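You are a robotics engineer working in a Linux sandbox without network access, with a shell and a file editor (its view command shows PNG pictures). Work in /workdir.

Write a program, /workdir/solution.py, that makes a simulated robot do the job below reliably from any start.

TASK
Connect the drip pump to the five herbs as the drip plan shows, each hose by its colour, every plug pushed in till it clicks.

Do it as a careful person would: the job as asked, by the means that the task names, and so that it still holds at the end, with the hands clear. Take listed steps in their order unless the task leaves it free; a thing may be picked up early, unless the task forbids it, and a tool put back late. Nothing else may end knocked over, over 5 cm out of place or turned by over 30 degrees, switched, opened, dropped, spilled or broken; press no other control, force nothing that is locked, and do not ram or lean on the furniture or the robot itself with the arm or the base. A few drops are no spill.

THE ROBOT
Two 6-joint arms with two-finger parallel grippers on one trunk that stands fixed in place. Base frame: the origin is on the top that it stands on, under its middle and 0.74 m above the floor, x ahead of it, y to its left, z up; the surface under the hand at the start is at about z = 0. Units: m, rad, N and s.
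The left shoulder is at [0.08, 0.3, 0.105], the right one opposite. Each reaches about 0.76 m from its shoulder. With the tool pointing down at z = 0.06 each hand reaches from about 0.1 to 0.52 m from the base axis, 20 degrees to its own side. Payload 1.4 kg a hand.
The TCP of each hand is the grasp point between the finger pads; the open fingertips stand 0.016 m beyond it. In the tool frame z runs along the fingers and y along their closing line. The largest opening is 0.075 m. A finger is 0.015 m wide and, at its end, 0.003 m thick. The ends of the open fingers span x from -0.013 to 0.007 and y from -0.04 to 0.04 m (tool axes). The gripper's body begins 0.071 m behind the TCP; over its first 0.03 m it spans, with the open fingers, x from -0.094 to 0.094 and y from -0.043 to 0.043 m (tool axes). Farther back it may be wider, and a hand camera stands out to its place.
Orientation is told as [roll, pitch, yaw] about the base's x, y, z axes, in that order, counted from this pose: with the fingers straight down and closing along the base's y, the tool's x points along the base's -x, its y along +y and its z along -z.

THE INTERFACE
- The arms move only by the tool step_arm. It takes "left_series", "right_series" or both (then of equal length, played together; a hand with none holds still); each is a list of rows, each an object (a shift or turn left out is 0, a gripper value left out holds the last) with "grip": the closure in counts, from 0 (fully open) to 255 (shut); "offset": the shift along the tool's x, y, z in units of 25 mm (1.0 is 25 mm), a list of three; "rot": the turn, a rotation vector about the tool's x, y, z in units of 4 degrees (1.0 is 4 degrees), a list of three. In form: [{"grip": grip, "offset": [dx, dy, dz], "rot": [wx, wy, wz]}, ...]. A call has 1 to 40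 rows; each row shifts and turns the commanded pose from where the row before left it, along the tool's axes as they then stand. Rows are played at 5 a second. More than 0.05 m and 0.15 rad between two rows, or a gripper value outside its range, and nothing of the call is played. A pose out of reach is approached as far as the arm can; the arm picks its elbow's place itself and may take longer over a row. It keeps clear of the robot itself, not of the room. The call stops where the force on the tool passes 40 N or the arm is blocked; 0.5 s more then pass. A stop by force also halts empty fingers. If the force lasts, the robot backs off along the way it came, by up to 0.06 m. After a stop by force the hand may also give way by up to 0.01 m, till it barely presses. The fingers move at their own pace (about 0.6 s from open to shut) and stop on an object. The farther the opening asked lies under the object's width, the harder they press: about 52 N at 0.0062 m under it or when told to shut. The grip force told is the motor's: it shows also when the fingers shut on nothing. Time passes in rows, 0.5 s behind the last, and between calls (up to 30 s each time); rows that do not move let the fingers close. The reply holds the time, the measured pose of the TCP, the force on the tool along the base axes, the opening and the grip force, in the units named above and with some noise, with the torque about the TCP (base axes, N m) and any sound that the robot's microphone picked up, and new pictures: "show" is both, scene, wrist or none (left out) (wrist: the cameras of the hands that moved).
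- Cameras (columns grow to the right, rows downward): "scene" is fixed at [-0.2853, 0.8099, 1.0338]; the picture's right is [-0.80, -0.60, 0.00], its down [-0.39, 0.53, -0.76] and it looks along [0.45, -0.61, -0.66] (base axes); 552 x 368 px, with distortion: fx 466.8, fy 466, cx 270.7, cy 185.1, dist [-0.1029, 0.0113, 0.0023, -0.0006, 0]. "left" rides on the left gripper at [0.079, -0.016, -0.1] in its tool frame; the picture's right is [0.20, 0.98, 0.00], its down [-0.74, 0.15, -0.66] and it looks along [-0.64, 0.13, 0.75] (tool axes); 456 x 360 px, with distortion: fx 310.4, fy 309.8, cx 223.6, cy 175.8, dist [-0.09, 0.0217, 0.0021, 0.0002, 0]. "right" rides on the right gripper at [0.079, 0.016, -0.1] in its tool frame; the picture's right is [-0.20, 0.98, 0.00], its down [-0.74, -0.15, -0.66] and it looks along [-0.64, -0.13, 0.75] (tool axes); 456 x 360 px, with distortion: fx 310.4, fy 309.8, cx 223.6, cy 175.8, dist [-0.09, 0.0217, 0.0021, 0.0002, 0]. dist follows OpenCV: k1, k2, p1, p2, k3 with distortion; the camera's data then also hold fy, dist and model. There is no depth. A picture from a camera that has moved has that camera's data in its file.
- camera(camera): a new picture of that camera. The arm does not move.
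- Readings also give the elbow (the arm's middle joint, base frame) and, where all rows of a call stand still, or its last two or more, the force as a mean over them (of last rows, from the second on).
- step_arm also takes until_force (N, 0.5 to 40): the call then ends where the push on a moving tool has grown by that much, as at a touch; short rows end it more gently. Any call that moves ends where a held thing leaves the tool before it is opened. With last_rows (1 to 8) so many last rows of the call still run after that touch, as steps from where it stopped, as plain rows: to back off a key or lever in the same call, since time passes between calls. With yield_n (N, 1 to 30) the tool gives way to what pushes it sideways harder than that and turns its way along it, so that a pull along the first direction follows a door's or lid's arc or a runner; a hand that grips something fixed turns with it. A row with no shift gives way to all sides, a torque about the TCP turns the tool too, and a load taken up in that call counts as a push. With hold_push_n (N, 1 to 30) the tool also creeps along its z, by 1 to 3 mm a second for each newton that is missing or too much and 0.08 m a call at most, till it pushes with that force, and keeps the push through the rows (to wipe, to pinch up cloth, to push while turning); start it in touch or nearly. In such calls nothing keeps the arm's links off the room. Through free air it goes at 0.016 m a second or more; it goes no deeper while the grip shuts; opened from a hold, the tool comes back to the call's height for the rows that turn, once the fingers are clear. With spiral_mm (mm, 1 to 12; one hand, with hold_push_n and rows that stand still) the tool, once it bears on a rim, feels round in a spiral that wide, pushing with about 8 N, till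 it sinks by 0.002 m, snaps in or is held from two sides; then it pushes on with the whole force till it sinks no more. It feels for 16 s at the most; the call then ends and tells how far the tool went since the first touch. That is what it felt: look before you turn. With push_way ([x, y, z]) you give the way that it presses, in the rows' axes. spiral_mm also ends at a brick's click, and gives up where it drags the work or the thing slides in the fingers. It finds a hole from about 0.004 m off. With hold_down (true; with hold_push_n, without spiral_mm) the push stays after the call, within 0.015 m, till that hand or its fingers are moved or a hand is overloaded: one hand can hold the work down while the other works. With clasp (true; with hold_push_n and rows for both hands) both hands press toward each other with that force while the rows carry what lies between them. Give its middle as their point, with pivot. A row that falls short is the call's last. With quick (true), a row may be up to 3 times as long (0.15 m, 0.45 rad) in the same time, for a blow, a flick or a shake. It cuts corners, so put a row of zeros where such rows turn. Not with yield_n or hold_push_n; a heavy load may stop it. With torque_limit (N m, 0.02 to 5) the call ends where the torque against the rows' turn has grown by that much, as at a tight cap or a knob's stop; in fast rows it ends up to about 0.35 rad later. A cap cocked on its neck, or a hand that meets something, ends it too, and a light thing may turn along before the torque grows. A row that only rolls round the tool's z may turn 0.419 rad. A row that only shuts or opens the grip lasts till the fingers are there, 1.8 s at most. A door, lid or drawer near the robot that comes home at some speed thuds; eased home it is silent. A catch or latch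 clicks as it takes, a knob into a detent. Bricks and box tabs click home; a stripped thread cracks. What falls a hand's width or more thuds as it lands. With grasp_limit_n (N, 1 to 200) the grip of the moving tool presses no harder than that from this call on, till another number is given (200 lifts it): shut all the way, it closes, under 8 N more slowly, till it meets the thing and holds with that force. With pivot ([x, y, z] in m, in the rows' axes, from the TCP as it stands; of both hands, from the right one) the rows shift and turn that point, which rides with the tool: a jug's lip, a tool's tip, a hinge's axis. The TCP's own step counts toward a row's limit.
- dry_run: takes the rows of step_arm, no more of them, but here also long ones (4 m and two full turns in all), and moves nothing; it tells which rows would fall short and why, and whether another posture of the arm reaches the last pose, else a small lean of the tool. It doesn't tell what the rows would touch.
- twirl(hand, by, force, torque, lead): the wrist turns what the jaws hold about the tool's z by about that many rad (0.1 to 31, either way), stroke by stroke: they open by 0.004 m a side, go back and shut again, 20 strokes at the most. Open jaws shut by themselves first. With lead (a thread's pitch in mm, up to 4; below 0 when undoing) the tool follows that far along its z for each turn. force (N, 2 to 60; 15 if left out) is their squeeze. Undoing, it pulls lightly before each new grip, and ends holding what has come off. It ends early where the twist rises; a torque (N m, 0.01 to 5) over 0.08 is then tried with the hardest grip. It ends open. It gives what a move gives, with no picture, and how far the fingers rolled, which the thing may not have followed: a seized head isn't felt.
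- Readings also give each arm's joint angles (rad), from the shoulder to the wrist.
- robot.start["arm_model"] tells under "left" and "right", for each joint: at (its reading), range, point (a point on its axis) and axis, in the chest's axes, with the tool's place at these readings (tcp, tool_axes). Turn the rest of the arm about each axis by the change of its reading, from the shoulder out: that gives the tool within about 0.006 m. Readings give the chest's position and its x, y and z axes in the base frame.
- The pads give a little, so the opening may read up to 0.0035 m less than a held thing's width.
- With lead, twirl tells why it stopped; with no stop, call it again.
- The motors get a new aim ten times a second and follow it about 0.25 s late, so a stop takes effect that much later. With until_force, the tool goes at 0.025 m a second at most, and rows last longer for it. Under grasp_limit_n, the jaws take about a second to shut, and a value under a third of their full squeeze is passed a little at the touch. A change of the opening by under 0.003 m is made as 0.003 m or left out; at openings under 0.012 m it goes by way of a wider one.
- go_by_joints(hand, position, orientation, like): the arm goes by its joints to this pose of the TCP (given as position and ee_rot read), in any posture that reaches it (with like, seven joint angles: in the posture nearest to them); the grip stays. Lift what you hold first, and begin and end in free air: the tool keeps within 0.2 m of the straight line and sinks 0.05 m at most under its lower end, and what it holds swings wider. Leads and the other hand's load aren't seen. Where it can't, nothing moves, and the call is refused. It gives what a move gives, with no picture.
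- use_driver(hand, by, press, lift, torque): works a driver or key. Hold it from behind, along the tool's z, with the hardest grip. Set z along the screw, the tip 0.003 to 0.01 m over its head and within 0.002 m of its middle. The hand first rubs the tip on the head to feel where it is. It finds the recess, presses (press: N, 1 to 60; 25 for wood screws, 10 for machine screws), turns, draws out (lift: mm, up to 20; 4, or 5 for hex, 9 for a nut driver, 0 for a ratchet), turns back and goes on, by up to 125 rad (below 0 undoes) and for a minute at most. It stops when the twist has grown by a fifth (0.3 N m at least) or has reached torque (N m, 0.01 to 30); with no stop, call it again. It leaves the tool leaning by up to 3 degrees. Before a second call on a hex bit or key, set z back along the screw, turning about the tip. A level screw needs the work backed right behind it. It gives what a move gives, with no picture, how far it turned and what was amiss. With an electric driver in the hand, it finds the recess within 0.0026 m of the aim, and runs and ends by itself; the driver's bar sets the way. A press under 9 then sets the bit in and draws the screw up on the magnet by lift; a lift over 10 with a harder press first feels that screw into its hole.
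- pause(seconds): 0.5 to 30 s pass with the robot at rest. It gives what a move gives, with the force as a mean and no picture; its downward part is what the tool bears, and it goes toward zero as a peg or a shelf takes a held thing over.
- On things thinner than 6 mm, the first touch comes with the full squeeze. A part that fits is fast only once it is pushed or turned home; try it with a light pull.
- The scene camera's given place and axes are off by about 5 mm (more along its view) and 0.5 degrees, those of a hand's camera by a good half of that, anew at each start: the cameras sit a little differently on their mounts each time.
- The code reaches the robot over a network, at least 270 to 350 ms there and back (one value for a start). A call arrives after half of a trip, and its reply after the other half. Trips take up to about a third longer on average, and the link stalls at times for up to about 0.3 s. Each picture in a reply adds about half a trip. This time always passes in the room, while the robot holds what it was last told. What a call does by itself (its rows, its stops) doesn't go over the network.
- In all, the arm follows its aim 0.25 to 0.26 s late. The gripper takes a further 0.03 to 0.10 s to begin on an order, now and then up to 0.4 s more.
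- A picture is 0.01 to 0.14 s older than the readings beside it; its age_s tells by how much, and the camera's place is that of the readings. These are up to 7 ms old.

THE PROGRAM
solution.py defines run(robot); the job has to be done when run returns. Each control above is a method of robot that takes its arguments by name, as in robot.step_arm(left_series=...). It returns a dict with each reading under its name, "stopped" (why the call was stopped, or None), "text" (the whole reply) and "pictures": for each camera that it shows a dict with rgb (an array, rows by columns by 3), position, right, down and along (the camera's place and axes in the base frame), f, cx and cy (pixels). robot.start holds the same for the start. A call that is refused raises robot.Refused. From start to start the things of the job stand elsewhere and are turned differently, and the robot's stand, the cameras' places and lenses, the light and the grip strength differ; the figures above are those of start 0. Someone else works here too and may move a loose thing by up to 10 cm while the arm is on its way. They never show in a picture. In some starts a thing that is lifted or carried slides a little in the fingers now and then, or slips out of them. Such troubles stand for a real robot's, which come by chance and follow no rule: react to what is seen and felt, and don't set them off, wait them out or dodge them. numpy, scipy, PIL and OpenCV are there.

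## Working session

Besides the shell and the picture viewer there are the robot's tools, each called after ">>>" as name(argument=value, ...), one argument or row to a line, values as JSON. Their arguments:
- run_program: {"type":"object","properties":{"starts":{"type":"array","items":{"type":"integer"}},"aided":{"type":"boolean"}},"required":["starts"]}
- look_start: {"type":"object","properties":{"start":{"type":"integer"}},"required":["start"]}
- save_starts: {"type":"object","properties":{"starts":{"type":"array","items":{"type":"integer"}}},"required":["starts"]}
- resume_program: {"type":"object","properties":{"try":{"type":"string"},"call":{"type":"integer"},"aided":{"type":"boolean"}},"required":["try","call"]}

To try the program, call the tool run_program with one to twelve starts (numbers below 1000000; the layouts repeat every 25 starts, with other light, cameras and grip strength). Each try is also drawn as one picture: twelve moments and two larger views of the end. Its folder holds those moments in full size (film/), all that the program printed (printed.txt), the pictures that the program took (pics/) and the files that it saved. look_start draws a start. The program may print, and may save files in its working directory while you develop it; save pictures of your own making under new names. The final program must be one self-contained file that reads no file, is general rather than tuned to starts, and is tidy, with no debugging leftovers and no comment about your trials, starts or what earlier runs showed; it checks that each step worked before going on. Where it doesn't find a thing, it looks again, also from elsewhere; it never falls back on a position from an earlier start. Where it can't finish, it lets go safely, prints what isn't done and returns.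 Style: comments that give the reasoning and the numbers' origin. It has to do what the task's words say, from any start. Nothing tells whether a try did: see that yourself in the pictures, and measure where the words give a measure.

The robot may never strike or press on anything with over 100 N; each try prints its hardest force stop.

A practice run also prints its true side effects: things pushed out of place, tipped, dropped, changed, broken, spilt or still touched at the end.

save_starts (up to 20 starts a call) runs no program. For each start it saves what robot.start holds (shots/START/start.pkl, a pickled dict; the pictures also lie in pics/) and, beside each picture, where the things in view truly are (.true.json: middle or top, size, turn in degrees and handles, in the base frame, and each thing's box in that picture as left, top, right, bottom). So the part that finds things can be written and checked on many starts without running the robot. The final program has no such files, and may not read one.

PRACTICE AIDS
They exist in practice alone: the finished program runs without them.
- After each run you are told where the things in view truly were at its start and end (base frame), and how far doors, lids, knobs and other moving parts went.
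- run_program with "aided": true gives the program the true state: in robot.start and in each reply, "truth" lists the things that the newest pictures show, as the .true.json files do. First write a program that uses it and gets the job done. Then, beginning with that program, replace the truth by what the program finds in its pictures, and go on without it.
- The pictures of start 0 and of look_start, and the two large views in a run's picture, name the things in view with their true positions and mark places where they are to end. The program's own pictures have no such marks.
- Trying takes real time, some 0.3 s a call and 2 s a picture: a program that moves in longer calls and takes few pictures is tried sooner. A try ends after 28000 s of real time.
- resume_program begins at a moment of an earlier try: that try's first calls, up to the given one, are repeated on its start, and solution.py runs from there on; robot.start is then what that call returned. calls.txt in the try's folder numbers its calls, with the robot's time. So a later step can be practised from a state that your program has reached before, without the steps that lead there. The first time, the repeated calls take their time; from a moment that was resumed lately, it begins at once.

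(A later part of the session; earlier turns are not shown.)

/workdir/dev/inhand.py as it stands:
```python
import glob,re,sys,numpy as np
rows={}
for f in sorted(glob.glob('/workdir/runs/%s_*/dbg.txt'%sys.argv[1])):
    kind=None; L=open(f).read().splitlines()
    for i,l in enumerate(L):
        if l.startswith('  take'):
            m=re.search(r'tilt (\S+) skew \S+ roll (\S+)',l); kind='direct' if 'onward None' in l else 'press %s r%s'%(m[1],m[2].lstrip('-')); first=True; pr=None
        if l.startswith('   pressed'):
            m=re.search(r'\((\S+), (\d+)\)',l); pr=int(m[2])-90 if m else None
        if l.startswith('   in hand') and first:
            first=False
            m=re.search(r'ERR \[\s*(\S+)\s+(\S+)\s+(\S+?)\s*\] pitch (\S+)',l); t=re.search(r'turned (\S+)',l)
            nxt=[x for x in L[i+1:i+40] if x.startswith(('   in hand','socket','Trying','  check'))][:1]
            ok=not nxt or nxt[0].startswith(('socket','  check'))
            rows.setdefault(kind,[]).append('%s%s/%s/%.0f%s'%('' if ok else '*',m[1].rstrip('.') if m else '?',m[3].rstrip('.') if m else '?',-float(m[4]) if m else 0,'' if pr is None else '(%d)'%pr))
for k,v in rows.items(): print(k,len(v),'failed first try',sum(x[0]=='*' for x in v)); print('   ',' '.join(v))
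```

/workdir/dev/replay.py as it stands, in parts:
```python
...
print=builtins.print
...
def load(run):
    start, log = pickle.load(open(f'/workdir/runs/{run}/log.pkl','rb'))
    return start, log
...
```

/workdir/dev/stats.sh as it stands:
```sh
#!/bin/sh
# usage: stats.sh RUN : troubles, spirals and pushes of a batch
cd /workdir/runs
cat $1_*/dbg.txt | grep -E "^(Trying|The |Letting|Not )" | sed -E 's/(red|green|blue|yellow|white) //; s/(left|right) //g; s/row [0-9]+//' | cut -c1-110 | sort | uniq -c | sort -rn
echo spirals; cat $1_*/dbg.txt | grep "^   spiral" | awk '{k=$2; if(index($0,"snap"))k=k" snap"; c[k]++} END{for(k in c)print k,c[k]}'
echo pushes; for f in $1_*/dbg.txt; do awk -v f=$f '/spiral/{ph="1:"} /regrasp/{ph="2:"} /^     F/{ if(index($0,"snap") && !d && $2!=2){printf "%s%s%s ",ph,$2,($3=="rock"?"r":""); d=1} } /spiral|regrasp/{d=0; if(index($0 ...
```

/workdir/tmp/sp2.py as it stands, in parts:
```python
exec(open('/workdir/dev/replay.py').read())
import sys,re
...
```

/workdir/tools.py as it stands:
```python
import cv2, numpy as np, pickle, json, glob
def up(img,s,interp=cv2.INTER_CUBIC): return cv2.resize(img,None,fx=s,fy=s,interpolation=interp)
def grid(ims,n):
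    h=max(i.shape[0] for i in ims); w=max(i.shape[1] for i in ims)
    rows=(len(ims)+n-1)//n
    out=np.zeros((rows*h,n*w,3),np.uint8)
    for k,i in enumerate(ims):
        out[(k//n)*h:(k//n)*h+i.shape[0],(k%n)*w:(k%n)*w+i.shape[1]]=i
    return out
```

```bash
cd /workdir; dev/stats.sh 027; for s in 27; do grep -vE "^(     F|      settle|   (expect|ring|now|seen|near|miss|fit|pressed|out lag|no route|tight|not adm))" runs/027_start$s/dbg.txt | cut -c1-150 | head -120; done
```

```text
     38 Trying again: the hose cannot be reached.
     32 Trying again: the plug does not find its hole.
     25 Trying again: the plug is not where it was seen.
     19 Trying again: the plug sits badly in the fingers.
      6 Trying again: the fingers did not close on the plug alone.
      3 Trying again: the arm stopped in  (hand): the held thing the tool; the commanded pose is now the measuone.
      2 The push ended early: the arm stopped in  (hand): the force on the tool passed its limit at 40 N (the readings
      1 Trying again: the plug has dropped out of its socket.
      1 Trying again: the plug does not lie where it can be taken like this.
      1 Trying again: the fingers did not close on the hose alone.
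      1 Trying again: the arm stopped in  (hand): the force on the tool passed its limit at 54 N (the readings are fro
      1 Trying again: the arm stopped in  (hand): the force on the tool passed its limit at 49 N (the readings are fro
      1 Trying again: the arm stopped in  (hand): the force on the tool passed its limit at 47 N (the readings are fro
      1 Trying again: the arm stopped in  (hand): the force on the tool passed its limit at 45 N (the readings are fro
      1 Trying again: the arm stopped in  (hand): the force on the tool passed its limit at 40 N (the readings are fro
      1 Trying again: the arm stopped in  (hand): the arm was blocked; the commanded pose is now the measuone.
      1 Trying again: the arm has no clear way.
      1 Trying again: the arm fell short of its goal.
      1 The push ended early: the arm stopped in  (hand): the force on the tool passed its limit at 44 N (the readings
      1 Not done: the hose has not clicked in at pot 2 from the left.
      1 Not done: the hose has not clicked in at pot 1 from the left.
      1 Not done: the hose has not clicked in at outlet 3.
      1 Not done: the hose has not clicked in at outlet 1.
      1 Letting go where the hand is: the arm stopped in  (hand): the held thing the tool; the commanded pose is now t
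      1 Letting go where the hand is: the arm stopped in  (hand): the force on the tool passed its limit at 46 N (the 
spirals
sank 213
None 104
stopped 5
sank snap 32
pushes
S 1:16r 1:21r 1:21r S 1:16r S 1:21r 1:21 1:21r  027_start17/dbg.txt
1:16r 1:21r S 1:21 S 2:17r 1:21r 1:21r 1:21 1:21r  027_start19/dbg.txt
S 1:21r 1:21r S 1:21r 1:21 1:21 2:17 1:21r 1:16r  027_start20/dbg.txt
1:21r 1:16r S 1:16r 1:16r 1:21r 1:21 1:21r S 1:16r  027_start22/dbg.txt
S 1:21 1:21r 1:21 S S S S S 1:16  027_start24/dbg.txt
1:21r S 1:21r 1:21r 1:21r 2:17r 1:21r S 1:21  027_start27/dbg.txt
S 1:21r S 1:21r S S 1:21r 1:21 S 1:21r  027_start29/dbg.txt
1:16r 2:17r S 1:21r 1:21 1:21 1:21r 1:16r 1:16r 1:16r  027_start30/dbg.txt
S 1:16r 1:21r S 1:21r 1:16r 1:21r S S 2:17r  027_start32/dbg.txt
1:21r 1:21r 1:16r 1:21r 1:16r 1:21r 1:21r 1:16r 1:21r 1:21  027_start39/dbg.txt
1:21r 1:16r S S 1:16 S 1:21r 1:21r 1:21r 2:17r  027_start46/dbg.txt
S 2:17r 1:21 1:21r S 1:16r 1:16r 1:21r 2:17r 2:22r  027_start48/dbg.txt
fit [0.27 0.28] [0.4287466  0.00153792 0.05      ] 0.0030711469230826306
plugs ['blue [345. 352.   8.] yaw 93 pitch 0.0 q 0.00', 'red [ 304. -288.   12.] yaw -107 pitch 0.0 q 0.00', 'yellow [167. 231.  10.] yaw 87 pitch 0.0
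plan [(np.int32(267), np.int32(60), np.int32(264), np.int32(37))] [(np.int32(212), np.int32(203), np.int32(127), np.int32(26)), (np.int32(460), np.int
socket 5 blue t 116
  found blue [345. 353.   8.] yaw 94 pitch 0.0 q 0.00 match 0.90 0.46 0.55 moved 1
  take left seat [-0.4  0.  15.8] tilt 22.0 skew 0.0 roll -12 onward blue [315. 345.   8.] yaw 60 pitch 0.0 q 0.00 t 124
   in hand seat [ 0.8 -0.2  9.9] tilt 41.4 skew 0.2 roll 0 q 0.43 turned 0.1 q 0.43 ERR [-4.  1.  1.] pitch -1.2
   spiral sank tip [3.7 0.8 1.4] twist [ 0.1  5.3 -0.1] F [-2. -0. -0.]  [ 3.5 -0.1  2.3]
   slid? q 0.42 -> 0.43 [-3.1 -0.3  2.1]
   in hand seat [ 0.9 -0.  10.3] tilt 41.5 skew 0.1 roll 0 q 0.42 turned -0.3 q 0.43 ERR [-3.  1.  2.] pitch -1.4
   spiral sank tip [4.6 0.6 0.6] twist [-0.3  6.  -0.3] F [ 1. -0. -1.]  [ 4.  -0.3  2.2]
   in hand seat [ 0.5 -0.2 10.2] tilt 41.5 skew -0.7 roll 0 q 0.46 turned -0.5 q 0.47 ERR [-3.  0.  2.] pitch -0.2
   spiral sank tip [ 6.7 -0.1  0.4] twist [-1.3  5.9  1.1] F [ 0. -0. -1.]  [ 6.  -0.4  1.7]
socket 0 blue t 264
  found blue [366.   7.   8.] yaw -67 pitch 0.0 q 0.00 match 0.91 0.56 0.50 moved 59
  take left seat [-1.3  0.  16. ] tilt 41.0 skew 0.0 roll 0 onward None t 269
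   in hand seat [ 2.9  0.1 14.1] tilt 44.5 skew -0.4 roll 0 q 0.46 turned -0.3 q 0.46 ERR [-1.  2.  0.] pitch -4.0
   spiral sank tip [ 9.7 -0.4 -1.1] twist [ 0.4  4.1 -1.8] F [-2. -0.  1.] heard: snap [5.2 0.4 1.2]
socket 7 white t 308
  found white [256. 238.   8.] yaw 96 pitch 0.0 q 0.00 match 0.86 0.53 0.57 moved 3
  take left seat [-0.3  0.  13.9] tilt 7.3 skew 0.0 roll 0 onward white [255. 300.   8.] yaw 60 pitch 0.0 q 0.00 t 312
   in hand seat [ 1.6  0.3 12.7] tilt 41.8 skew -0.3 roll 0 q 0.58 turned 1.0 q 0.58 ERR [ 3.  1. -3.] pitch -9.1
   spiral sank tip [ 6.9 -0.  -5.8] twist [-0.1  5.4 -1.2] F [-1. -1.  1.]  [ 6.5 -1.9  1.7]
socket 3 white t 378
  found white [ 349. -150.    8.] yaw -65 pitch 0.0 q 0.00 match 0.88 0.48 0.73 moved 40
  take left seat [-1.3  0.  16. ] tilt 41.0 skew 0.0 roll 0 onward None t 382
   in hand seat [ 5.1 -0.3 13.2] tilt 40.0 skew -0.2 roll 0 q 0.65 turned -0.1 q 0.66 ERR [-2.  1.  4.] pitch 0.9
   spiral None tip [ 4.3 -0.1  0.6] twist [ 4.7 10.  -2. ] F [ 2. -6.  4.]  [ 5.3 -0.6  0.5]
socket 9 green t 446
  found green [ 312. -210.    8.] yaw -78 pitch 0.0 q 0.00 match 0.89 0.66 0.73 moved 3
  take right seat [-0.4  0.  15.8] tilt 22.0 skew 0.0 roll 0 onward green [ 345. -225.    8.] yaw -45 pitch 0.0 q 0.00 t 455
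   slid? q 0.39 -> 0.41 [-8.   0.7  2.3]
   in hand seat [ 0.5 -0.4 11.5] tilt 41.1 skew 0.5 roll 0 q 0.39 turned -2.8 q 0.39 ERR [ 1. -1.  1.] pitch -0.2
   spiral sank tip [ 9.1  0.7 -2.3] twist [-2.4  9.2  0.3] F [3. 1. 2.]  [6.6 0.2 1.8]
socket 4 green t 530
  found green [276. 103.   8.] yaw 89 pitch 0.0 q 0.00 match 0.89 0.38 0.73 moved 62
  take right seat [-1.3  0.  16. ] tilt 41.0 skew 0.0 roll 0 onward None t 543
   in hand seat [ 5.2 -1.3 15.8] tilt 42.8 skew 0.7 roll 0 q 0.45 turned 0.5 q 0.45 ERR [ 8. -1. -4.] pitch -4.9
   spiral sank tip [10.8 -0.7 -5.2] twist [-1.3  5.1  1.7] F [-1.  1.  0.]  [ 5.2 -1.2 -4.1]
   regrasp miss [0.4 0.9 0.4]
socket 6 red t 624
  found red [329. 124.   8.] yaw 94 pitch 0.0 q 0.00 match 0.85 0.43 0.43 moved 52
  take left seat [-1.3  0.  13.4] tilt 22.0 skew -0.0 roll 0 rev hand over red [255. 345.   8.] yaw 105 pitch 0.0 q 0.00 t 649
Trying again: the left arm stopped in row 11 (left hand): the force on the tool passed its limit at 47 N (the readings are from after the stop); the c
  found red [333. 234.   8.] yaw 99 pitch 0.0 q 0.00 match 0.87 0.47 0.58 moved 136
  take right seat [-1.3  0.  16. ] tilt 41.0 skew 0.0 roll 0 hand over red [330. -60.   8.] yaw 15 pitch 0.0 q 0.00 t 686
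  check 6 red [412. 280.  50.] yaw 1 pitch 0.2 q 0.18 out 2.4 share 0.00 ERR [170. 403.  40.] pitch 9.2
    ring q 0.79
  tug left red [363. -10.   3.] yaw -114 pitch 0.0 q 0.00 seat [-0.2  0.  15.9] tilt 15.0 skew 0.0 roll 0
   gap 0.0051 to red [210.  45.   8.] yaw -105 pitch 0.0 q 0.00
  found red [240. 135.   8.] yaw -34 pitch 0.0 q 0.00 match 0.91 0.07 0.21 moved 126
  take left seat [-1.3  0.  16. ] tilt 41.0 skew 0.0 roll 0 onward None t 811
Trying again: the red plug is not where it was seen.
  found red [237. 170.   8.] yaw 35 pitch 0.0 q 0.00 match 0.85 0.57 0.09 moved 36
  take left seat [-0.4  0.  15.8] tilt 22.0 skew 0.0 roll 0 onward red [240. 135.   8.] yaw 15 pitch 0.0 q 0.00 t 821
Trying again: the red plug is not where it was seen.
  found red [239. 132.   8.] yaw -33 pitch 0.0 q 0.00 match 0.91 0.16 0.22 moved 38
  tug left red [278. 170.   3.] yaw 13 pitch -0.0 q 0.00 seat [-0.2  0.  15.9] tilt 15.0 skew 0.0 roll 0
   gap 0.0053 to red [180. 210.   8.] yaw 15 pitch 0.0 q 0.00
  found red [152. 154.   8.] yaw -78 pitch 0.0 q 0.00 match 0.96 0.79 0.68 moved 64
  take left seat [-0.3  0.  13.9] tilt 7.3 skew 0.0 roll -12 onward red [210. 150.   8.] yaw -90 pitch 0.0 q 0.00 t 852
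   slid? q 0.28 -> 0.32 [3.3 0.2 6.4]
   in hand seat [ 0.7  2.  11.1] tilt 41.6 skew -0.4 roll 0 q 0.28 turned -16.8 q 0.35 ERR [ 14.   4. -14.] pitch -30.8
   spiral None tip [17.2 -0.3  7.3] twist [ 0.9  4.3 -0. ] F [-3. -1.  0.]  [ 0.3 -1.3 10.4]
   slid? q 0.27 -> 0.31 [-8.6  1.3  2.9]
   in hand seat [3.1 1.4 3.2] tilt 41.8 skew -0.1 roll 0 q 0.31 turned -4.5 q 0.31 ERR [ 9.  2. -7.] pitch -31.1
Trying again: the red plug sits badly in the fingers.
  found red [225. 312.   8.] yaw 128 pitch 0.0 q 0.00 match 0.95 0.45 0.35 moved 127
  take left seat [-1.3  0.  13.4] tilt 22.0 skew -0.0 roll 0 rev hand over red [225. 345.   8.] yaw 105 pitch 0.0 q 0.00 t 926
Trying again: the red plug is not where it was seen.
  found red [260. 314.   8.] yaw 81 pitch 0.0 q 0.00 match 0.89 0.07 0.33 moved 35
  take left seat [-1.3  0.  16. ] tilt 41.0 skew 0.0 roll 0 onward None t 944
Trying again: the red plug is not where it was seen.
  found red [237. 309.   8.] yaw 118 pitch 0.0 q 0.00 match 0.86 0.66 0.22 moved 24
  tug left red [290. 329.   3.] yaw 51 pitch -0.0 q 0.00 seat [-0.2  0.  15.9] tilt 15.0 skew 0.0 roll 0
   gap 0.0053 to red [210. 390.   8.] yaw 60 pitch 0.0 q 0.00
socket 2 red t 982
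  check 2 red [412.   2.  50.] yaw -1 pitch 0.3 q 0.42 out 3.2 share 0.00 ERR [  23. -170.   41.] pitch 1.3
    ring q 0.80
  check 2 red [411.   0.  50.] yaw 2 pitch 0.3 q 0.39 out 3.9 share 0.00 ERR [  22. -172.   41.] pitch 1.3
    ring q 0.76
  tug left red [373. 223.   3.] yaw -73 pitch 0.0 q 0.00 seat [ 0.1  0.  17.1] tilt 15.0 skew 0.0 roll 12
   gap 0.0053 to red [225. 270.   8.] yaw -60 pitch 0.0 q 0.00
  found red [290. 163.   8.] yaw -78 pitch 0.0 q 0.00 match 0.90 0.59 0.54 moved 187
  take left seat [-1.3  0.  16. ] tilt 41.0 skew 0.0 roll 0 onward None t 1143
   slid? q 0.41 -> 0.43 [10.   1.2 -0.5]
   in hand seat [ 0.5  0.7 11.3] tilt 43.6 skew -0.0 roll 0 q 0.41 turned 4.1 q 0.43 ERR [1. 2. 1.] pitch -2.9
   spiral sank tip [ 5.8  0.4 -0. ] twist [ 2.5  4.3 -1.3] F [-1. -1.  1.]  [ 7.3 -2.1 -0.3]
socket 8 yellow t 1194
  found yellow [ 150. -233.    8.] yaw -93 pitch 0.0 q 0.00 match 0.94 0.66 0.34 moved 5
  take left seat [-1.3  0.  16. ] tilt 41.0 skew 0.0 roll 0 hand over yellow [ 300. -285.    8.] yaw -90 pitch 0.0 q 0.00 t 1209
  found yellow [ 298. -278.    8.] yaw -87 pitch 0.0 q 0.00 match 0.93 0.71 0.37 moved 7
  take right seat [-0.4  0.  15.8] tilt 22.0 skew 0.0 roll 0 onward yellow [ 300. -285.    8.] yaw -45 pitch 0.0 q 0.00 t 1244
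   in hand seat [ 1.6 -0.2 11.2] tilt 41.6 skew 0.4 roll 0 q 0.52 turned -3.4 q 0.54 ERR [ 0.  3. -0.] pitch -0.3
   spiral sank tip [11.7 -2.1 -1.4] twist [-1.2  6.2  2. ] F [-1.  1.  1.] heard: snap [ 6.3 -0.7  0.9]
socket 1 yellow t 1297
  found yellow [182. 151.   8.] yaw 93 pitch 0.0 q 0.00 match 0.93 0.53 0.45 moved 32
  take right seat [-1.3  0.  16. ] tilt 41.0 skew 0.0 roll 0 onward None t 1301
   in hand seat [ 3.6  0.4 14.3] tilt 41.4 skew 0.5 roll 0 q 0.51 turned 0.6 q 0.51 ERR [1. 1. 0.] pitch -1.2
   spiral None tip [ 8.5  0.  -0.3] twist [-8.6  6.   0.9] F [-6. -7. -8.]  [5.5 2.4 0.7]
  check 9 green [ 416. -278.   50.] yaw -0 pitch -0.2 q 0.52 out -0.2 share 0.93 ERR [2. 2. 0.] pitch -1.2
    ring q 0.30
  check 8 yellow [ 416. -180.   50.] yaw 1 pitch 0.1 q 0.65 out -0.5 share 0.96 ERR [2. 0. 0.] pitch -0.9
    ring q 0.31
  check 4 green [416. -79.  50.] yaw 0 pitch 0.2 q 0.57 out -1.3 share 0.92 ERR [4. 1. 0.] pitch 1.2
    ring q 0.32
  check 3 white [414. -39.  50.] yaw -1 pitch -0.9 q 0.69 out 0.6 share 0.80 ERR [1. 1. 1.] pitch -2.9
    ring q 0.31
  check 2 red [414.   1.  50.] yaw -1 pitch -1.1 q 0.60 out 0.3 share 0.95 ERR [ 1.  1. -0.] pitch -2.1
    ring q 0.32
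  check 1 yellow [415.  41.  50.] yaw 0 pitch -0.2 q 0.64 out -0.7 share 0.95 ERR [2. 1. 0.] pitch -1.2
    ring q 0.31
  check 0 blue [414.  81.  50.] yaw -0 pitch -0.9 q 0.63 out 0.9 share 0.95 ERR [ 1.  1. -0.] pitch -1.9
    ring q 0.32
  check 7 white [415. 181.  50.] yaw 0 pitch 0.0 q 0.71 out -1.0 share 0.66 ERR [1. 1. 0.] pitch -1.0
    ring q 0.34
  check 5 blue [415. 381.  50.] yaw 1 pitch 0.1 q 0.63 out -1.4 share 0.91 ERR [1. 1. 0.] pitch -0.9
    ring q 0.32
socket 5 blue t 1400
socket 0 blue t 1400
```

View /workdir/runs/027_start27/film.png

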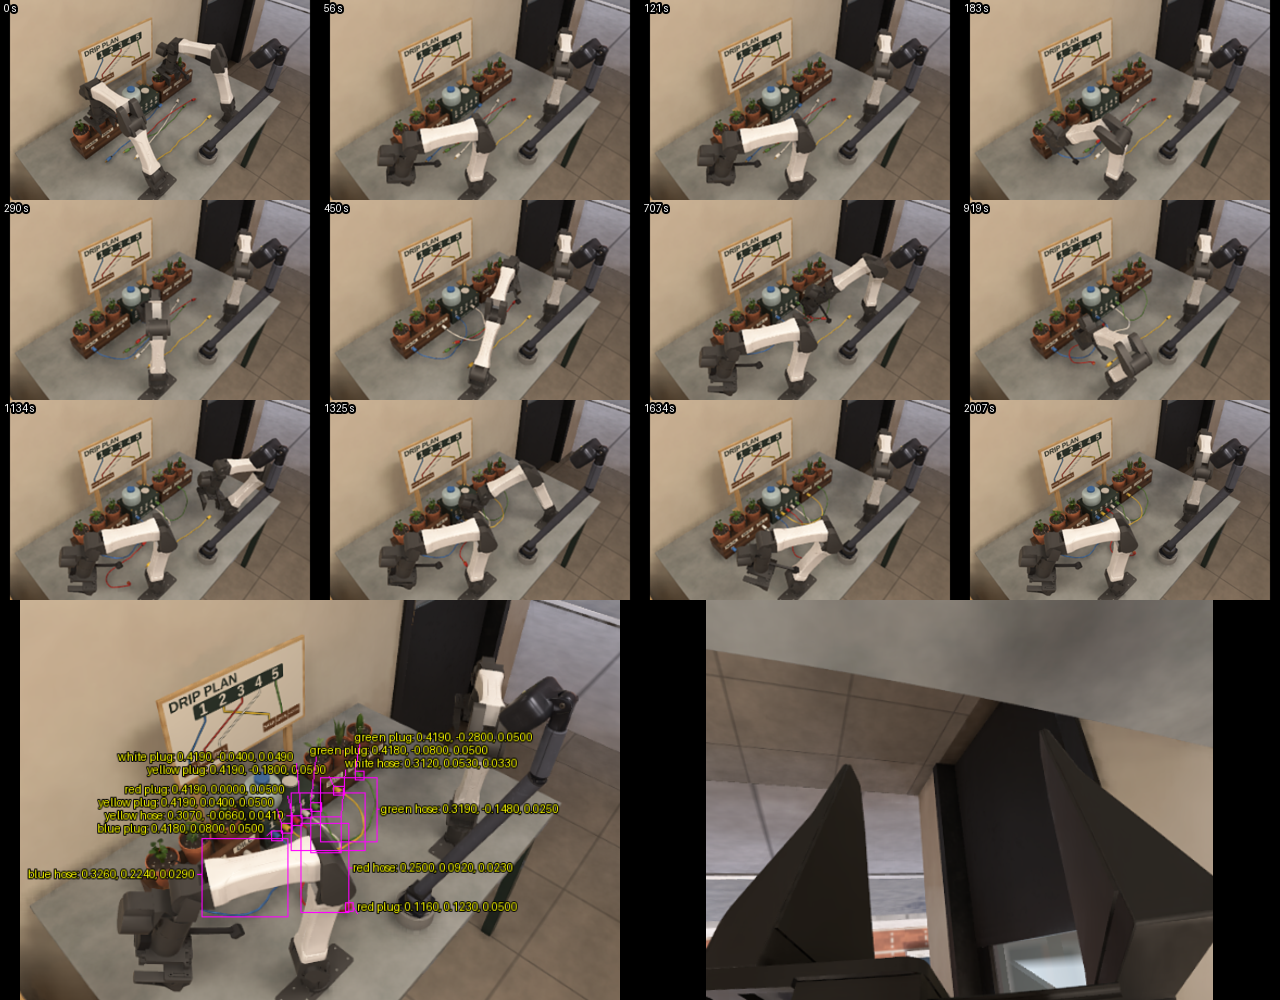

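```bash
cd /workdir && dev/stats.sh 026 | sed -n '/spirals/,$p'; for f in runs/027_*/dbg.txt; do echo $f $(grep -c "spiral None" $f) $(grep -c "spiral sank" $f) $(grep -c "find its hole" $f) $(grep -c "not where" $f) $(grep -c "sits badly" $f) $(grep -c "cannot be reached" $f) $(grep -c "  tug" $f); done; sed -n 4,50p runs/027_start27/dbg.txt | cut -c1-150
```

```text
spirals
sank 57
None 36
stopped 4
sank snap 27
pushes
1:21 1:21r 1:21r S 1:16r 2:22 S 1:21 1:21r 1:16r  026_start1/dbg.txt
S 1:21 S 1:21r S 1:21r 1:16r 1:16r S 1:21r  026_start10/dbg.txt
1:21 S S 1:21 1:21 S S 2:17r 1:21r 1:21r  026_start12/dbg.txt
1:21r 1:21 2:26r 1:21 S 1:16r S 1:21r 1:21r 1:16r  026_start13/dbg.txt
S 1:21 1:21r 1:21r 2:22r 1:21r 1:16r 2:11 2:17r 1:21  026_start16/dbg.txt
1:21r 1:21 S 1:16r S 1:16r 1:16 1:16r S 1:16r  026_start3/dbg.txt
S 1:16r 2:22r 1:16r 1:16r 1:16r 1:16r S 1:21r  026_start4/dbg.txt
S 1:16r S 1:21r 2:22r S S S S  026_start5/dbg.txt
S 2:17r 1:16r 1:21 2:26r 2:17r 1:16r 1:21r S 1:21r  026_start6/dbg.txt
1:21 2:26r S 1:21 2:22r 1:21 2:30r 1:21r 1:16r 1:21r  026_start9/dbg.txt
runs/027_start17/dbg.txt 8 7 0 0 0 0 0
runs/027_start19/dbg.txt 4 12 0 0 1 0 3
runs/027_start20/dbg.txt 10 28 3 0 1 0 0
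runs/027_start22/dbg.txt 6 8 0 0 1 0 1
runs/027_start24/dbg.txt 3 13 0 0 1 0 2
runs/027_start27/dbg.txt 3 9 0 16 1 0 11
runs/027_start29/dbg.txt 12 10 2 3 3 0 2
runs/027_start30/dbg.txt 5 14 1 2 0 0 1
runs/027_start32/dbg.txt 13 20 3 0 0 0 3
runs/027_start39/dbg.txt 11 12 1 0 4 29 1
runs/027_start46/dbg.txt 4 28 4 0 2 0 3
runs/027_start48/dbg.txt 25 84 18 4 5 9 24
socket 5 blue t 116
  found blue [345. 353.   8.] yaw 94 pitch 0.0 q 0.00 match 0.90 0.46 0.55 moved 1
  take left seat [-0.4  0.  15.8] tilt 22.0 skew 0.0 roll -12 onward blue [315. 345.   8.] yaw 60 pitch 0.0 q 0.00 t 124
   seen ['blue [344. 351.   8.] yaw 94 pitch 0.0 q 0.00']
   fit  blue [344. 351.   8.] yaw 94 pitch -1.7 q 0.56 ERR [-0.  2. -0.] pitch -1.7
   near blue [344. 351.   9.] yaw 94 pitch -1.0 q 0.55
   miss [-0.1  0.2  0.2]
   expect  seat [-0.8  0.  15.4] tilt 23.0 skew 0.0 roll 0 gap 0.0156
   pressed [-1.3  0.9  0.4] grip 2.8 F [-4. -4. 15.] [(0.008, 90)]
   expect  seat [-1.7  0.  14.3] tilt 41.4 skew 0.0 roll 0 gap 0.015
   in hand seat [ 0.8 -0.2  9.9] tilt 41.4 skew 0.2 roll 0 q 0.43 turned 0.1 q 0.43 ERR [-4.  1.  1.] pitch -1.2
   ring [ 0.5 -0.9 -0.3] q 0.73
   spiral sank tip [3.7 0.8 1.4] twist [ 0.1  5.3 -0.1] F [-2. -0. -0.]  [ 3.5 -0.1  2.3]
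     F 4  tip [3.4 1.7 1.5] twist [ 0.5  0.2 -0.1] F [0. 0. 2.]  [-0.2 -0.1  0. ]
     F 10  tip [3.1 1.8 1.7] twist [ 0.3  0.1 -0.1] F [-5. -1. -1.]  [-0.3 -0.1  0.1]
     F 16  tip [3.2 1.4 2.1] twist [ 0.1  0.  -0.2] F [-9. -2. -6.]  [-0.4 -0.1  0.2]
     F 16 rock tip [4.5 0.3 2.5] twist [-0.1 -0.4 -0.6] F [-15.  -2. -10.]  [-0.3  0.   0.4]
     F 21  tip [ 4.5 -0.3  2.4] twist [-0.   0.1 -0.1] F [-20.   0.  -8.]  [-0.3 -0.   0.4]
     F 21 rock tip [ 5.6 -0.2  2.5] twist [ 0.2 -0.5 -0.2] F [-21.  -1. -10.]  [-0.4  0.2  0.5]
     F 2  tip [5.6 0.8 1.7] twist [0.2 0.1 0.2] F [-4. -1. -3.]  [-0.5  0.2  0.4]
   out lag [-0.002 -0.007  0.004  0.011 -0.007 -0.009] tip [-10.9   1.2   0.5] twist [ 0.1 -0.3  0.5] F [ 7.  0. -4.] 
   slid? q 0.42 -> 0.43 [-3.1 -0.3  2.1]
   in hand seat [ 0.9 -0.  10.3] tilt 41.5 skew 0.1 roll 0 q 0.42 turned -0.3 q 0.43 ERR [-3.  1.  2.] pitch -1.4
   ring [ 0.1 -0.2 -0.1] q 0.68
   spiral sank tip [4.6 0.6 0.6] twist [-0.3  6.  -0.3] F [ 1. -0. -1.]  [ 4.  -0.3  2.2]
     F 4  tip [3.9 0.5 0.4] twist [ 0.5  0.3 -0.3] F [0. 2. 2.]  [-0.2 -0.1  0.1]
     F 10  tip [4.  0.3 0.9] twist [ 0.4  0.1 -0.4] F [-3. -0. -1.]  [-0.4 -0.2  0.3]
     F 16  tip [ 4.5 -0.3  0.9] twist [ 0.2  0.1 -0.3] F [-12.  -1.  -6.]  [-0.5 -0.2  0.4]
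     F 16 rock tip [ 5.5 -0.6  1.5] twist [-0.1 -0.6 -0.3] F [-18.  -1.  -7.]  [-0.4  0.   0.5]
     F 21  tip [ 5.6 -0.9  1.9] twist [-0.  -0.1 -0.1] F [-20.  -1.  -6.]  [-0.4  0.   0.5]
     F 21 rock tip [ 7.5 -0.7  2.5] twist [ 0.1 -0.3  0.1] F [-19.  -1. -13.]  [-0.4  0.2  0.5]
     F 2  tip [ 7.5 -0.1  1.6] twist [0.1 0.  0.3] F [-4. -2. -4.]  [-0.5  0.1  0.4]
   out lag [-0.001 -0.005 -0.002  0.012 -0.006 -0.008] tip [-12.4   1.   -0.6] twist [ 0.  -0.2  0.5] F [ 9.  1. -7.] 
   in hand seat [ 0.5 -0.2 10.2] tilt 41.5 skew -0.7 roll 0 q 0.46 turned -0.5 q 0.47 ERR [-3.  0.  2.] pitch -0.2
   ring [ 0.2 -0.3  0.2] q 0.77
   spiral sank tip [ 6.7 -0.1  0.4] twist [-1.3  5.9  1.1] F [ 0. -0. -1.]  [ 6.  -0.4  1.7]
     F 4  tip [6.1 1.  0.5] twist [-0.2  0.2  0.9] F [2. 1. 1.]  [ 0.1 -0.1 -0.4]
     F 10  tip [6.1 1.2 0.7] twist [-0.2  0.   0.7] F [-2. -1. -5.]  [ 0.1 -0.1 -0.6]
     F 16  tip [6.5 0.2 1.1] twist [-0.4  0.   0.1] F [-14.  -3.  -7.]  [ 0.3 -0.1 -0.7]
     F 16 rock tip [ 7.4 -1.   2.1] twist [ 0.2 -0.3 -1.5] F [-17.  -1.  -7.]  [ 0.2  0.  -0.1]
     F 21  tip [ 7.7 -1.2  2.3] twist [ 0.9  0.2 -0.7] F [-21.  -1. -11.]  [-0.1 -0.1  0.2]
     F 21 rock tip [ 9.1 -1.   2.7] twist [ 0.3 -0.2 -0.3] F [-19.  -1. -13.] heard: snap [-0.3  0.   0.3]
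     F 2  tip [ 9.  -0.9  2. ] twist [ 0.4 -0.  -0.1] F [-2.  0. -7.] heard: snap [-0.4  0.   0.3]
socket 0 blue t 264
  found blue [366.   7.   8.] yaw -67 pitch 0.0 q 0.00 match 0.91 0.56 0.50 moved 59
  take left seat [-1.3  0.  16. ] tilt 41.0 skew 0.0 roll 0 onward None t 269
   seen ['blue [366.   6.   8.] yaw -67 pitch 0.0 q 0.00']
```

```bash
cd /workdir && grep -vE "^(     F|      settle|    ring|   (expect|ring|now|seen|near|miss|fit|pressed|out lag|no route|tight|not adm))" runs/027_start48/dbg.txt | cut -c1-140 | head -90
```

```text
fit [0.31 0.33] [0.42863635 0.00460311 0.05      ] 0.0056758255039809575
plugs ['red [ 363. -259.   10.] yaw -103 pitch 0.0 q 0.00', 'yellow [202. 355.  11.] yaw 86 pitch 0.0 q 0.00', 'blue [ 350. -351.   10.] yaw
plan [(np.int32(272), np.int32(59), np.int32(263), np.int32(39))] [(np.int32(216), np.int32(202), np.int32(129), np.int32(26)), (np.int32(46
socket 5 blue t 115
  found blue [420. 105.   8.] yaw 92 pitch 0.0 q 0.00 match 0.93 0.63 0.79 moved 4
  tug right blue [ 372. -300.    3.] yaw 66 pitch 0.0 q 0.00 seat [ 0.1  0.  17.1] tilt 15.0 skew 0.0 roll -12
   gap 0.0053 to blue [ 210. -360.    8.] yaw 75 pitch 0.0 q 0.00
  found blue [398.   3.   8.] yaw 69 pitch 0.0 q 0.00 match 0.90 0.48 0.53 moved 22
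  take left seat [-0.1  0.  15.4] tilt 7.3 skew -0.0 roll -22 rev hand over blue [255. 390.   8.] yaw 90 pitch 0.0 q 0.00 t 177
  found blue [253. 394.   8.] yaw 93 pitch 0.0 q 0.00 match 0.90 0.54 0.69 moved 4
  take left seat [-1.3  0.  16. ] tilt 41.0 skew 0.0 roll 0 onward None t 208
   in hand seat [ 1.1  0.2 12.4] tilt 40.7 skew 0.1 roll 0 q 0.46 turned 0.9 q 0.46 ERR [-2.  4.  1.] pitch 0.0
   spiral sank tip [12.1 -0.1 -0.4] twist [-0.7  6.9  0.5] F [-0. -1. -0.] heard: snap [ 6.6 -0.5  1.3]
socket 0 blue t 251
  found blue [228.   7.   8.] yaw -101 pitch 0.0 q 0.00 match 0.92 0.67 0.55 moved 87
  take left seat [-1.3  0.  16. ] tilt 41.0 skew 0.0 roll 0 onward None t 258
   in hand seat [ 6.1  1.3 12.2] tilt 47.4 skew -0.1 roll 0 q 0.49 turned 1.9 q 0.50 ERR [4. 7. 1.] pitch 0.2
   spiral sank tip [10.3  0.2  0.2] twist [ 1.6  2.6 -1.2] F [-1. -1.  0.]  [ 4.1 -0.1  0.3]
   regrasp miss [-0.1 -0.1  0.2]
socket 9 green t 332
  found green [ 396. -294.    8.] yaw -70 pitch 0.0 q 0.00 match 0.89 0.63 0.43 moved 1
  take right seat [ 0.3  0.  17.8] tilt 41.0 skew 0.0 roll 12 onward green [ 345. -300.    8.] yaw -45 pitch 0.0 q 0.00 t 341
   in hand seat [-0.6 -0.2 10.6] tilt 41.2 skew 0.0 roll 0 q 0.47 turned -1.5 q 0.47 ERR [-1.  3.  2.] pitch -0.2
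   spiral sank tip [ 4.9 -0.2  2.3] twist [-0.5  3.1  0.1] F [0. 1. 1.]  [7.5 0.2 2. ]
socket 4 green t 397
  found green [291.  94.   8.] yaw 78 pitch 0.0 q 0.00 match 0.90 0.68 0.57 moved 38
  take right seat [-1.3  0.  16. ] tilt 41.0 skew 0.0 roll 0 onward None t 401
   in hand seat [ 4.6 -0.9 13.1] tilt 41.5 skew -0.1 roll 0 q 0.49 turned 0.0 q 0.49 ERR [ 4.  3. -0.] pitch -1.8
   spiral sank tip [ 9.4 -0.8 -1.4] twist [-2.1  7.5  2.7] F [-2.  0. -0.]  [ 5.3 -0.4  1.9]
socket 6 red t 460
  found red [248.  85.   8.] yaw -106 pitch 0.0 q 0.00 match 0.89 0.39 0.66 moved 173
  take left seat [-1.3  0.  16. ] tilt 41.0 skew 0.0 roll 0 onward None t 478
   in hand seat [ 7.6  0.4 12. ] tilt 42.1 skew -0.2 roll 0 q 0.48 turned 3.6 q 0.51 ERR [-3.  4.  2.] pitch 0.2
   spiral sank tip [ 6.4  0.9 -0.2] twist [-0.2  5.8 -0.3] F [-0.  0.  1.]  [5.9 0.2 0.3]
   in hand seat [ 8.7  0.  11.5] tilt 42.1 skew -0.1 roll 0 q 0.49 turned 4.3 q 0.50 ERR [-4.  3.  1.] pitch -1.3
   spiral sank tip [4.5 1.  0.3] twist [ 1.1  7.9 -0.2] F [-0.  0. -1.]  [ 4.9 -0.4  1.7]
   in hand seat [ 7.9  0.2 11.7] tilt 42.1 skew -0.0 roll 0 q 0.48 turned 4.8 q 0.51 ERR [-3.  4.  1.] pitch -1.4
   spiral None tip [ -2.6   5.1 -11.1] twist [-4.  12.7 -1.1] F [ 4. -0.  0.]  [2.5 6.9 1.8]
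   in hand seat [ 9.  -0.1 11.5] tilt 42.1 skew 0.1 roll 0 q 0.48 turned 0.8 q 0.49 ERR [-4.  3.  1.] pitch -1.8
   spiral sank tip [ 4.1  1.  -0.2] twist [ 2.   9.7 -0.1] F [ 0. -0. -2.]  [ 5.6 -0.6  2.8]
   in hand seat [ 9.2  0.1 11.1] tilt 42.0 skew 0.5 roll 0 q 0.49 turned 1.1 q 0.51 ERR [-4.  3.  1.] pitch -1.1
   spiral stopped in row 3 (left hand): the force on the tool passed its limit at 40 N (the readings are from after the stop); the commanded
Trying again: the red plug does not find its hole.
  found red [364. 264.   8.] yaw -7 pitch 0.0 q 0.00 match 0.89 0.39 0.66 moved 29
  take left seat [-0.4  0.  15.8] tilt 22.0 skew 0.0 roll 0 onward red [345. 255.   8.] yaw -15 pitch 0.0 q 0.00 t 687
   in hand seat [ 0.9  0.5 10.5] tilt 41.7 skew -0.0 roll 0 q 0.45 turned 2.1 q 0.46 ERR [-1.  6.  1.] pitch -0.1
   spiral None tip [ 6.9 -0.9 -0.9] twist [-0.3 12.1 -0. ] F [ 2. -1. -4.]  [5.2 0.1 3.4]
   in hand seat [ 1.7  0.5 11. ] tilt 41.8 skew -0.2 roll 0 q 0.47 turned 4.3 q 0.50 ERR [-1.  4.  1.] pitch -2.5
   spiral sank tip [ 7.5  0.1 -0.7] twist [ 2.1  6.8 -0.2] F [-2.  1.  1.]  [ 5.  -0.4  2.4]
   in hand seat [ 2.6  0.3 10.2] tilt 42.1 skew -0.3 roll 0 q 0.47 turned 3.6 q 0.48 ERR [-3.  3.  0.] pitch -1.7
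   spiral sank tip [ 5.7 -0.5 -1.9] twist [ 2.4 11.8 -0.3] F [-0.  1. -1.]  [ 5.1 -0.2  3.6]
   in hand seat [ 1.6  0.5 10.8] tilt 42.0 skew -0.1 roll 0 q 0.45 turned 4.3 q 0.49 ERR [-1.  4.  1.] pitch -3.0
   spiral sank tip [ 7.4 -0.3 -0.7] twist [ 0.5  6.9 -0.5] F [-1. -0.  2.]  [5.1 0.2 3. ]
   in hand seat [ 2.1  0.  11.4] tilt 41.9 skew -0.6 roll 0 q 0.45 turned 3.5 q 0.46 ERR [-1.  4.  0.] pitch -1.2
   spiral sank tip [ 7.9 -0.3 -0.6] twist [ 1.5  6.5 -0.2] F [-0. -0.  0.]  [4.8 0.  2.1]
Trying again: the red plug does not find its hole.
  found red [367. 231.   8.] yaw -25 pitch 0.0 q 0.00 match 0.90 0.29 0.70 moved 59
  take left seat [-1.3  0.  16. ] tilt 41.0 skew 0.0 roll 0 onward None t 920
   slid? q 0.41 -> 0.43 [7.5 1.  1.4]
   in hand seat [-0.4 -0.1 11.5] tilt 40.8 skew -0.2 roll 0 q 0.41 turned 4.7 q 0.43 ERR [-5.  5.  2.] pitch -1.1
   spiral sank tip [ 1.7 -1.1  1.1] twist [-0.2  2.6 -0.7] F [ 1. -0.  2.]  [ 6.  -0.2  1.9]
   slid? q 0.42 -> 0.43 [7.8 1.  1.8]
   in hand seat [-1.  -0.1 11.3] tilt 40.9 skew -0.0 roll 0 q 0.42 turned -0.5 q 0.42 ERR [-5.  3.  1.] pitch -0.5
   spiral sank tip [3.5 0.4 0.1] twist [ 0.4  8.9 -0.2] F [-4. -0. -0.]  [ 5.  -0.3  2.8]
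   in hand seat [-0.5 -0.  11.1] tilt 40.7 skew -0.1 roll 0 q 0.44 turned 1.5 q 0.44 ERR [-6.  3.  1.] pitch -1.3
   spiral sank tip [ 3.1 -0.5  0.2] twist [1.8 7.1 0.1] F [-2.  1.  0.]  [ 5.  -0.1  3.2]
   slid? q 0.41 -> 0.40 [-2.3 -0.7  2.9]
   in hand seat [-0.4 -0.3 12. ] tilt 40.9 skew -0.2 roll 0 q 0.41 turned 0.4 q 0.40 ERR [-5.  3.  1.] pitch -1.5
   spiral sank tip [ 4.  -0.3  0.8] twist [-0.1  5.2 -0.6] F [-0. -0.  1.]  [4.8 0.2 3.2]
   slid? q 0.40 -> 0.40 [-2.6 -0.6  3.3]
   in hand seat [-0.2 -0.3 11.1] tilt 40.7 skew -0.1 roll 0 q 0.40 turned 0.8 q 0.40 ERR [-6.  3.  1.] pitch -1.6
   spiral sank tip [ 2.9  0.1 -0.5] twist [ 0.8  8.9 -0.1] F [-1.  0.  2.]  [5.  0.2 2.4]
Trying again: the red plug does not find its hole.
  found red [369. 238.   8.] yaw -23 pitch 0.0 q 0.00 match 0.90 0.43 0.69 moved 53
  take left seat [ 0.3  0.  17.8] tilt 41.0 skew 0.0 roll 0 onward red [345. 225.   8.] yaw -30 pitch 0.0 q 0.00 t 1125
   in hand seat [-0.   0.8 11.2] tilt 41.1 skew -0.1 roll 0 q 0.45 turned 1.9 q 0.46 ERR [-1.  6.  1.] pitch 0.3
   spiral sank tip [ 7.4 -0.2 -0.5] twist [ 0.   9.7 -0. ] F [-1. -0. -0.]  [4.9 0.1 2.9]
   in hand seat [ 0.9 -0.5 12.2] tilt 41.5 skew -0.5 roll 0 q 0.47 turned -0.7 q 0.47 ERR [-1.  3.  0.] pitch -2.7
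   spiral sank tip [ 8.   0.3 -2.4] twist [ 1.8  9.4 -0.1] F [-1. -1.  1.]  [ 5.6 -0.4  2.6]
   in hand seat [ 1.7  0.2 11.4] tilt 41.4 skew -0.6 roll 0 q 0.46 turned 0.3 q 0.46 ERR [-2.  3.  1.] pitch -2.8
   spiral sank tip [ 7.6 -0.6 -1. ] twist [ 2.4  5.8 -0.2] F [-1.  2.  0.]  [ 5.5 -0.1  2.5]
   in hand seat [ 1.6 -0.  10.7] tilt 41.4 skew -0.5 roll 0 q 0.47 turned -0.2 q 0.48 ERR [-3.  3.  0.] pitch -1.1
   spiral sank tip [ 4.4 -0.   0.6] twist [-0.2  3.2 -0.2] F [-1. -0.  2.]  [ 6.8 -0.4  2.6]
   in hand seat [ 1.7 -0.  10.8] tilt 41.6 skew -0.2 roll 0 q 0.46 turned 3.8 q 0.48 ERR [-3.  3.  0.] pitch -1.8
   spiral None tip [-2.3 -1.  -7.1] twist [-0.6 13.7 -1. ] F [-3. -0. -1.]  [1.9 0.3 2.2]
Trying again: the red plug does not find its hole.
  found red [364. 232.   8.] yaw -25 pitch 0.0 q 0.00 match 0.90 0.45 0.69 moved 56
  take left seat [-1.3  0.  16. ] tilt 41.0 skew 0.0 roll 0 onward None t 1337
   slid? q 0.38 -> 0.38 [3.2 0.7 1.5]
   in hand seat [-0.9 -0.1 11.8] tilt 40.9 skew -0.0 roll 0 q 0.38 turned 4.1 q 0.40 ERR [-5.  5.  1.] pitch -1.0
```

```bash
cd /workdir && python3 dev/inhand.py 027 | cut -c1-600; cat > tmp/track.py <<'EOF'
exec(open('/workdir/dev/replay.py').read())
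import sys
run,col=sys.argv[1:3]; t0,t1=map(float,sys.argv[3:5])
start,log=load(run)
last=None
for i,r in enumerate(log):
    if t0<=r['time']<=t1:
        T=[(tuple(np.round(np.array(t['centre'])*1000).astype(int).tolist()),t.get('tilt')) for t in r.get('truth',[]) if t['name']==col+' plug']
        if T and (last is None or len(T)!=len(last) or max(np.abs(np.subtract(a[0],b[0])).max() for a,b in zip(T,last))>6):
            print(i,'%.0f'%r['time'],r['tag'],T,(r['stopped'] or '')[:60]); last=T
EOF
python3 tmp/track.py 027_start27 red 600 2010 | awk 'NR<75'
```

```text
press 22.0 r0 40 failed first try 24
    *-2/0/0(0) 5/-3/7(6) *3/-0/1(0) *2/-2/7(6) 4/-0/2(2) -1/2/1(0) 4/-1/6(6) *-0/1/0(0) *-6/2/-0(0) *4/-1/6(5) 0/1/1(0) 1/-1/2(1) 1/0/1(0) 1/1/0(0) 0/-0/0(0) *1/-5/8(7) 3/-1/5(0) *3/-1/4(2) 0/-1/4(4) -0/1/0(0) *-1/1/0(0) *1/1/0(0) *3/-0/3(2) *2/-2/6(5) *7/-3/6(2) *2/-1/4(4) *-1/1/-0(0) 1/1/0(0) 2/2/4(5) 2/0/-0(0) *-6/1/0(0) *-4/1/-0(0) *-2/1/-0(0) *-1/1/0(0) *4/-1/4(3) *10/2/-8(-8) *7/2/-1(-1) 7/2/-2(-4) *-0/2/-3(-4) *1/1/-2(-2)
direct 98 failed first try 40
    -2/1/1 1/1/1 4/-2/3 -1/-0/5 -2/2/0 *-2/0/0 1/0/1 *-3/1/-1 *20/-6/3 *-2/2/0 1/1/-0 1/2/2 4/-0/2 3/2/1 2/1/3 *-1/2/0 7/-3/-3 *-1/2/1 *3/1/3 2/1/1 *2/1/-3 1/-0/2 3/-0/2 4/1/0 *-0/2/-0 1/2/-1 -1/1/0 1/1/2 -3/2/1 -6/1/2 -0/1/0 -1/0/4 -2/4/-1 8/-4/5 1/1/3 1/0/1 0/1/1 1/1/0 2/-2/7 2/-0/3 *2/1/2 *3/2/0 -1/3/-1 *6/-1/-1 *3/1/0 -1/1/1 3/1/0 1/1/1 7/-2/-0 0/-0/3 -2/2/0 *1/1/2 2/1/-1 0/1/0 -1/-0/5 *-8/2/1 *-0/1/1 *1/0/1 -2/1/-1 *6/-0/-0 -1/1/0 *-3/0/0 *-1/1/0 *11/-5/-3 *-3/-1/6 -1/1/1 0/-0/2 1/-0/0 *0/-1/3 *-1/-4/22 2/0/1 -3/1/1 *-7/1/2 -6/1/2 -4/1/0 -1/-0/0 -0/1/-0 -2/1/-0 4/1/-0 4/-0/2 *-3/2/-0 *-5/
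press 22.0 r12 11 failed first try 8
    *-1/2/1(0) *-3/1/1(0) *0/0/1(0) *-2/1/-0(0) *-4/1/1(0) -1/0/1(0) *-0/2/-1(0) -6/3/0(0) *-1/1/0(0) -3/1/0(0) *2/1/2(1)
press 41.0 r12 4 failed first try 2
    *3/0/1(0) *5/-1/-0(0) -5/2/1(0) -1/2/0(0)
press 22.0 r22 3 failed first try 0
    -1/1/0(0) -2/0/0(0) -0/0/0(0)
press 7.3 r22 2 failed first try 2
    *-0/3/-9(-10) *-4/1/0(0)
press 7.3 r12 4 failed first try 3
    1/0/0(0) *0/-8/48(20) *14/-14/31(31) *-2/1/0(0)
press 7.3 r0 3 failed first try 2
    *2/1/-4(-4) 3/-3/9(8) *3/-3/6(8)
press 41.0 r0 7 failed first try 6
    -1/1/1(0) *-1/3/-0(0) *-1/1/-0(0) *-0/1/-0(0) *-1/1/-0(0) *-1/2/-0(0) *8/-3/4(5)
225 601 push [((328, 125, 8), 90), ((263, -334, 9), 85)] 
248 668 down [((335, 124, 8), 90), ((262, -334, 9), 85)] 
251 674 put [((333, 234, 9), 89), ((284, -217, 11), 77)] stopped in row 11 (left hand): the force on the tool passed 
263 707 put [((330, -60, 29), 90), ((247, -122, 9), 90)] 
264 709 put [((340, -52, 18), 93), ((253, -123, 16), 92)] 
265 710 put [((304, -62, 41), 149), ((254, -123, 15), 91)] 
266 712 away [((221, 56, 41), 143), ((247, -123, 10), 81)] 
267 715 find [((231, 46, 49), 161), ((247, -123, 10), 81)] 
275 748 find [((247, -123, 10), 81)] 
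276 752 find [((231, 46, 49), 161), ((247, -123, 10), 81)] 
281 769 find [((247, -123, 10), 81)] 
292 798 put [((330, -77, 10), 80)] 
294 801 put [((316, -100, 9), 92)] 
295 803 away [((312, -126, 9), 90)] 
297 808 find [((214, 146, 51), 173), ((312, -126, 9), 90)] 
311 845 put [((110, 169, 57), 152), ((372, -47, 8), 91)] 
312 847 put [((115, 177, 49), 166), ((377, -46, 9), 92)] 
313 848 put [((142, 154, 22), 117), ((380, -47, 10), 97)] 
320 863 shut [((152, 154, 24), 119), ((380, -47, 10), 97)] 
322 868 put [((209, 166, 44), 153), ((382, -47, 9), 90)] 
323 870 put [((212, 159, 30), 137), ((379, -48, 9), 95)] 
324 872 flat [((210, 162, 23), 121), ((379, -47, 10), 98)] 
328 877 shut [((215, 161, 31), 121), ((379, -48, 10), 97)] 
329 884 carry [((364, 272, 63), 120), ((386, 87, 8), 90)] 
331 887 low [((377, 273, 53), 121), ((385, 89, 8), 90)] 
333 891 before [((382, 278, 62), 137), ((385, 91, 8), 90)] 
334 901 spiral [((407, 277, 73), 134), ((391, 99, 8), 90)] 
336 904 out [((391, 279, 67), 137), ((388, 100, 9), 90)] 
337 906 out [((380, 281, 69), 138), ((386, 100, 8), 90)] 
339 909 low [((376, 272, 47), 137), ((384, 100, 8), 90)] 
341 914 put [((327, 272, 45), 119), ((381, 86, 8), 90)] 
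342 916 put [((331, 271, 27), 120), ((381, 86, 8), 90)] 
344 919 away [((225, 294, 37), 138), ((384, 75, 8), 90)] 
345 922 find [((384, 75, 8), 90)] 
346 926 find [((228, 289, 40), 144), ((384, 75, 8), 90)] 
349 940 find [((384, 75, 8), 90)] 
350 944 find [((228, 289, 40), 144), ((384, 75, 8), 90)] 
359 973 hose [((227, 288, 41), 146), ((385, 82, 8), 90)] 
361 978 put [((187, 315, 58), 152), ((395, 174, 9), 90)] 
362 980 put [((179, 328, 49), 170), ((393, 172, 8), 90)] 
363 981 put [((168, 352, 51), 160), ((394, 172, 9), 89)] 
365 987 find [((394, 172, 9), 89)] 
381 1048 find [((169, 352, 51), 160), ((394, 172, 9), 89)] 
382 1054 check [((394, 172, 9), 89)] 
395 1096 put [((244, 225, 21), 77)] 
396 1098 put [((248, 222, 8), 89)] 
397 1099 put [((265, 198, 9), 85)] 
398 1101 away [((273, 185, 11), 76)] 
399 1105 find [((289, 159, 9), 90)] 
415 1161 carry [((382, -2, 52), 92)] 
417 1164 low [((390, -8, 40), 93)] 
419 1168 before [((402, -1, 49), 93)] 
421 1176 spiral [((413, 0, 51), 88)] stopped in row 3 (left hand): it sank and bears again, or is
471 1301 find [((181, 283, 41), 139), ((419, 0, 50), 91)] 
479 1322 carry [((178, 276, 46), 148), ((419, 0, 50), 91)] 
480 1323 carry [((175, 269, 50), 157), ((419, 0, 50), 91)] 
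483 1327 before [((419, 0, 50), 91)] 
505 1404 find [((176, 269, 49), 154), ((419, 0, 50), 91)] 
508 1417 find [((419, 0, 50), 91)] 
519 1457 find [((176, 269, 49), 154), ((419, 0, 50), 91)] 
552 1558 put [((141, 137, 27), 126), ((419, 0, 50), 91)] 
553 1560 put [((162, 156, 51), 154), ((419, 0, 50), 91)] 
554 1562 put [((157, 148, 52), 162), ((419, 0, 50), 91)] 
555 1563 away [((145, 167, 50), 168), ((419, 0, 50), 91)] 
556 1572 find [((145, 185, 46), 148), ((419, 0, 50), 91)] 
568 1609 hose [((140, 209, 34), 129), ((419, 0, 50), 91)] 
570 1613 put [((93, 140, 55), 168), ((419, 0, 50), 91)] 
571 1615 put [((101, 167, 47), 150), ((419, 0, 50), 91)] 
581 1652 find [((419, 0, 50), 91)] 
587 1673 find [((102, 161, 49), 155), ((419, 0, 50), 91)] 
594 1690 put [((143, 31, 33), 132), ((419, 0, 50), 91)] 
595 1692 put [((139, 55, 53), 161), ((419, 0, 50), 91)] 
596 1693 put [((129, 58, 49), 155), ((419, 0, 50), 91)] 
597 1695 away [((160, 28, 48), 164), ((419, 0, 50), 91)] 
```

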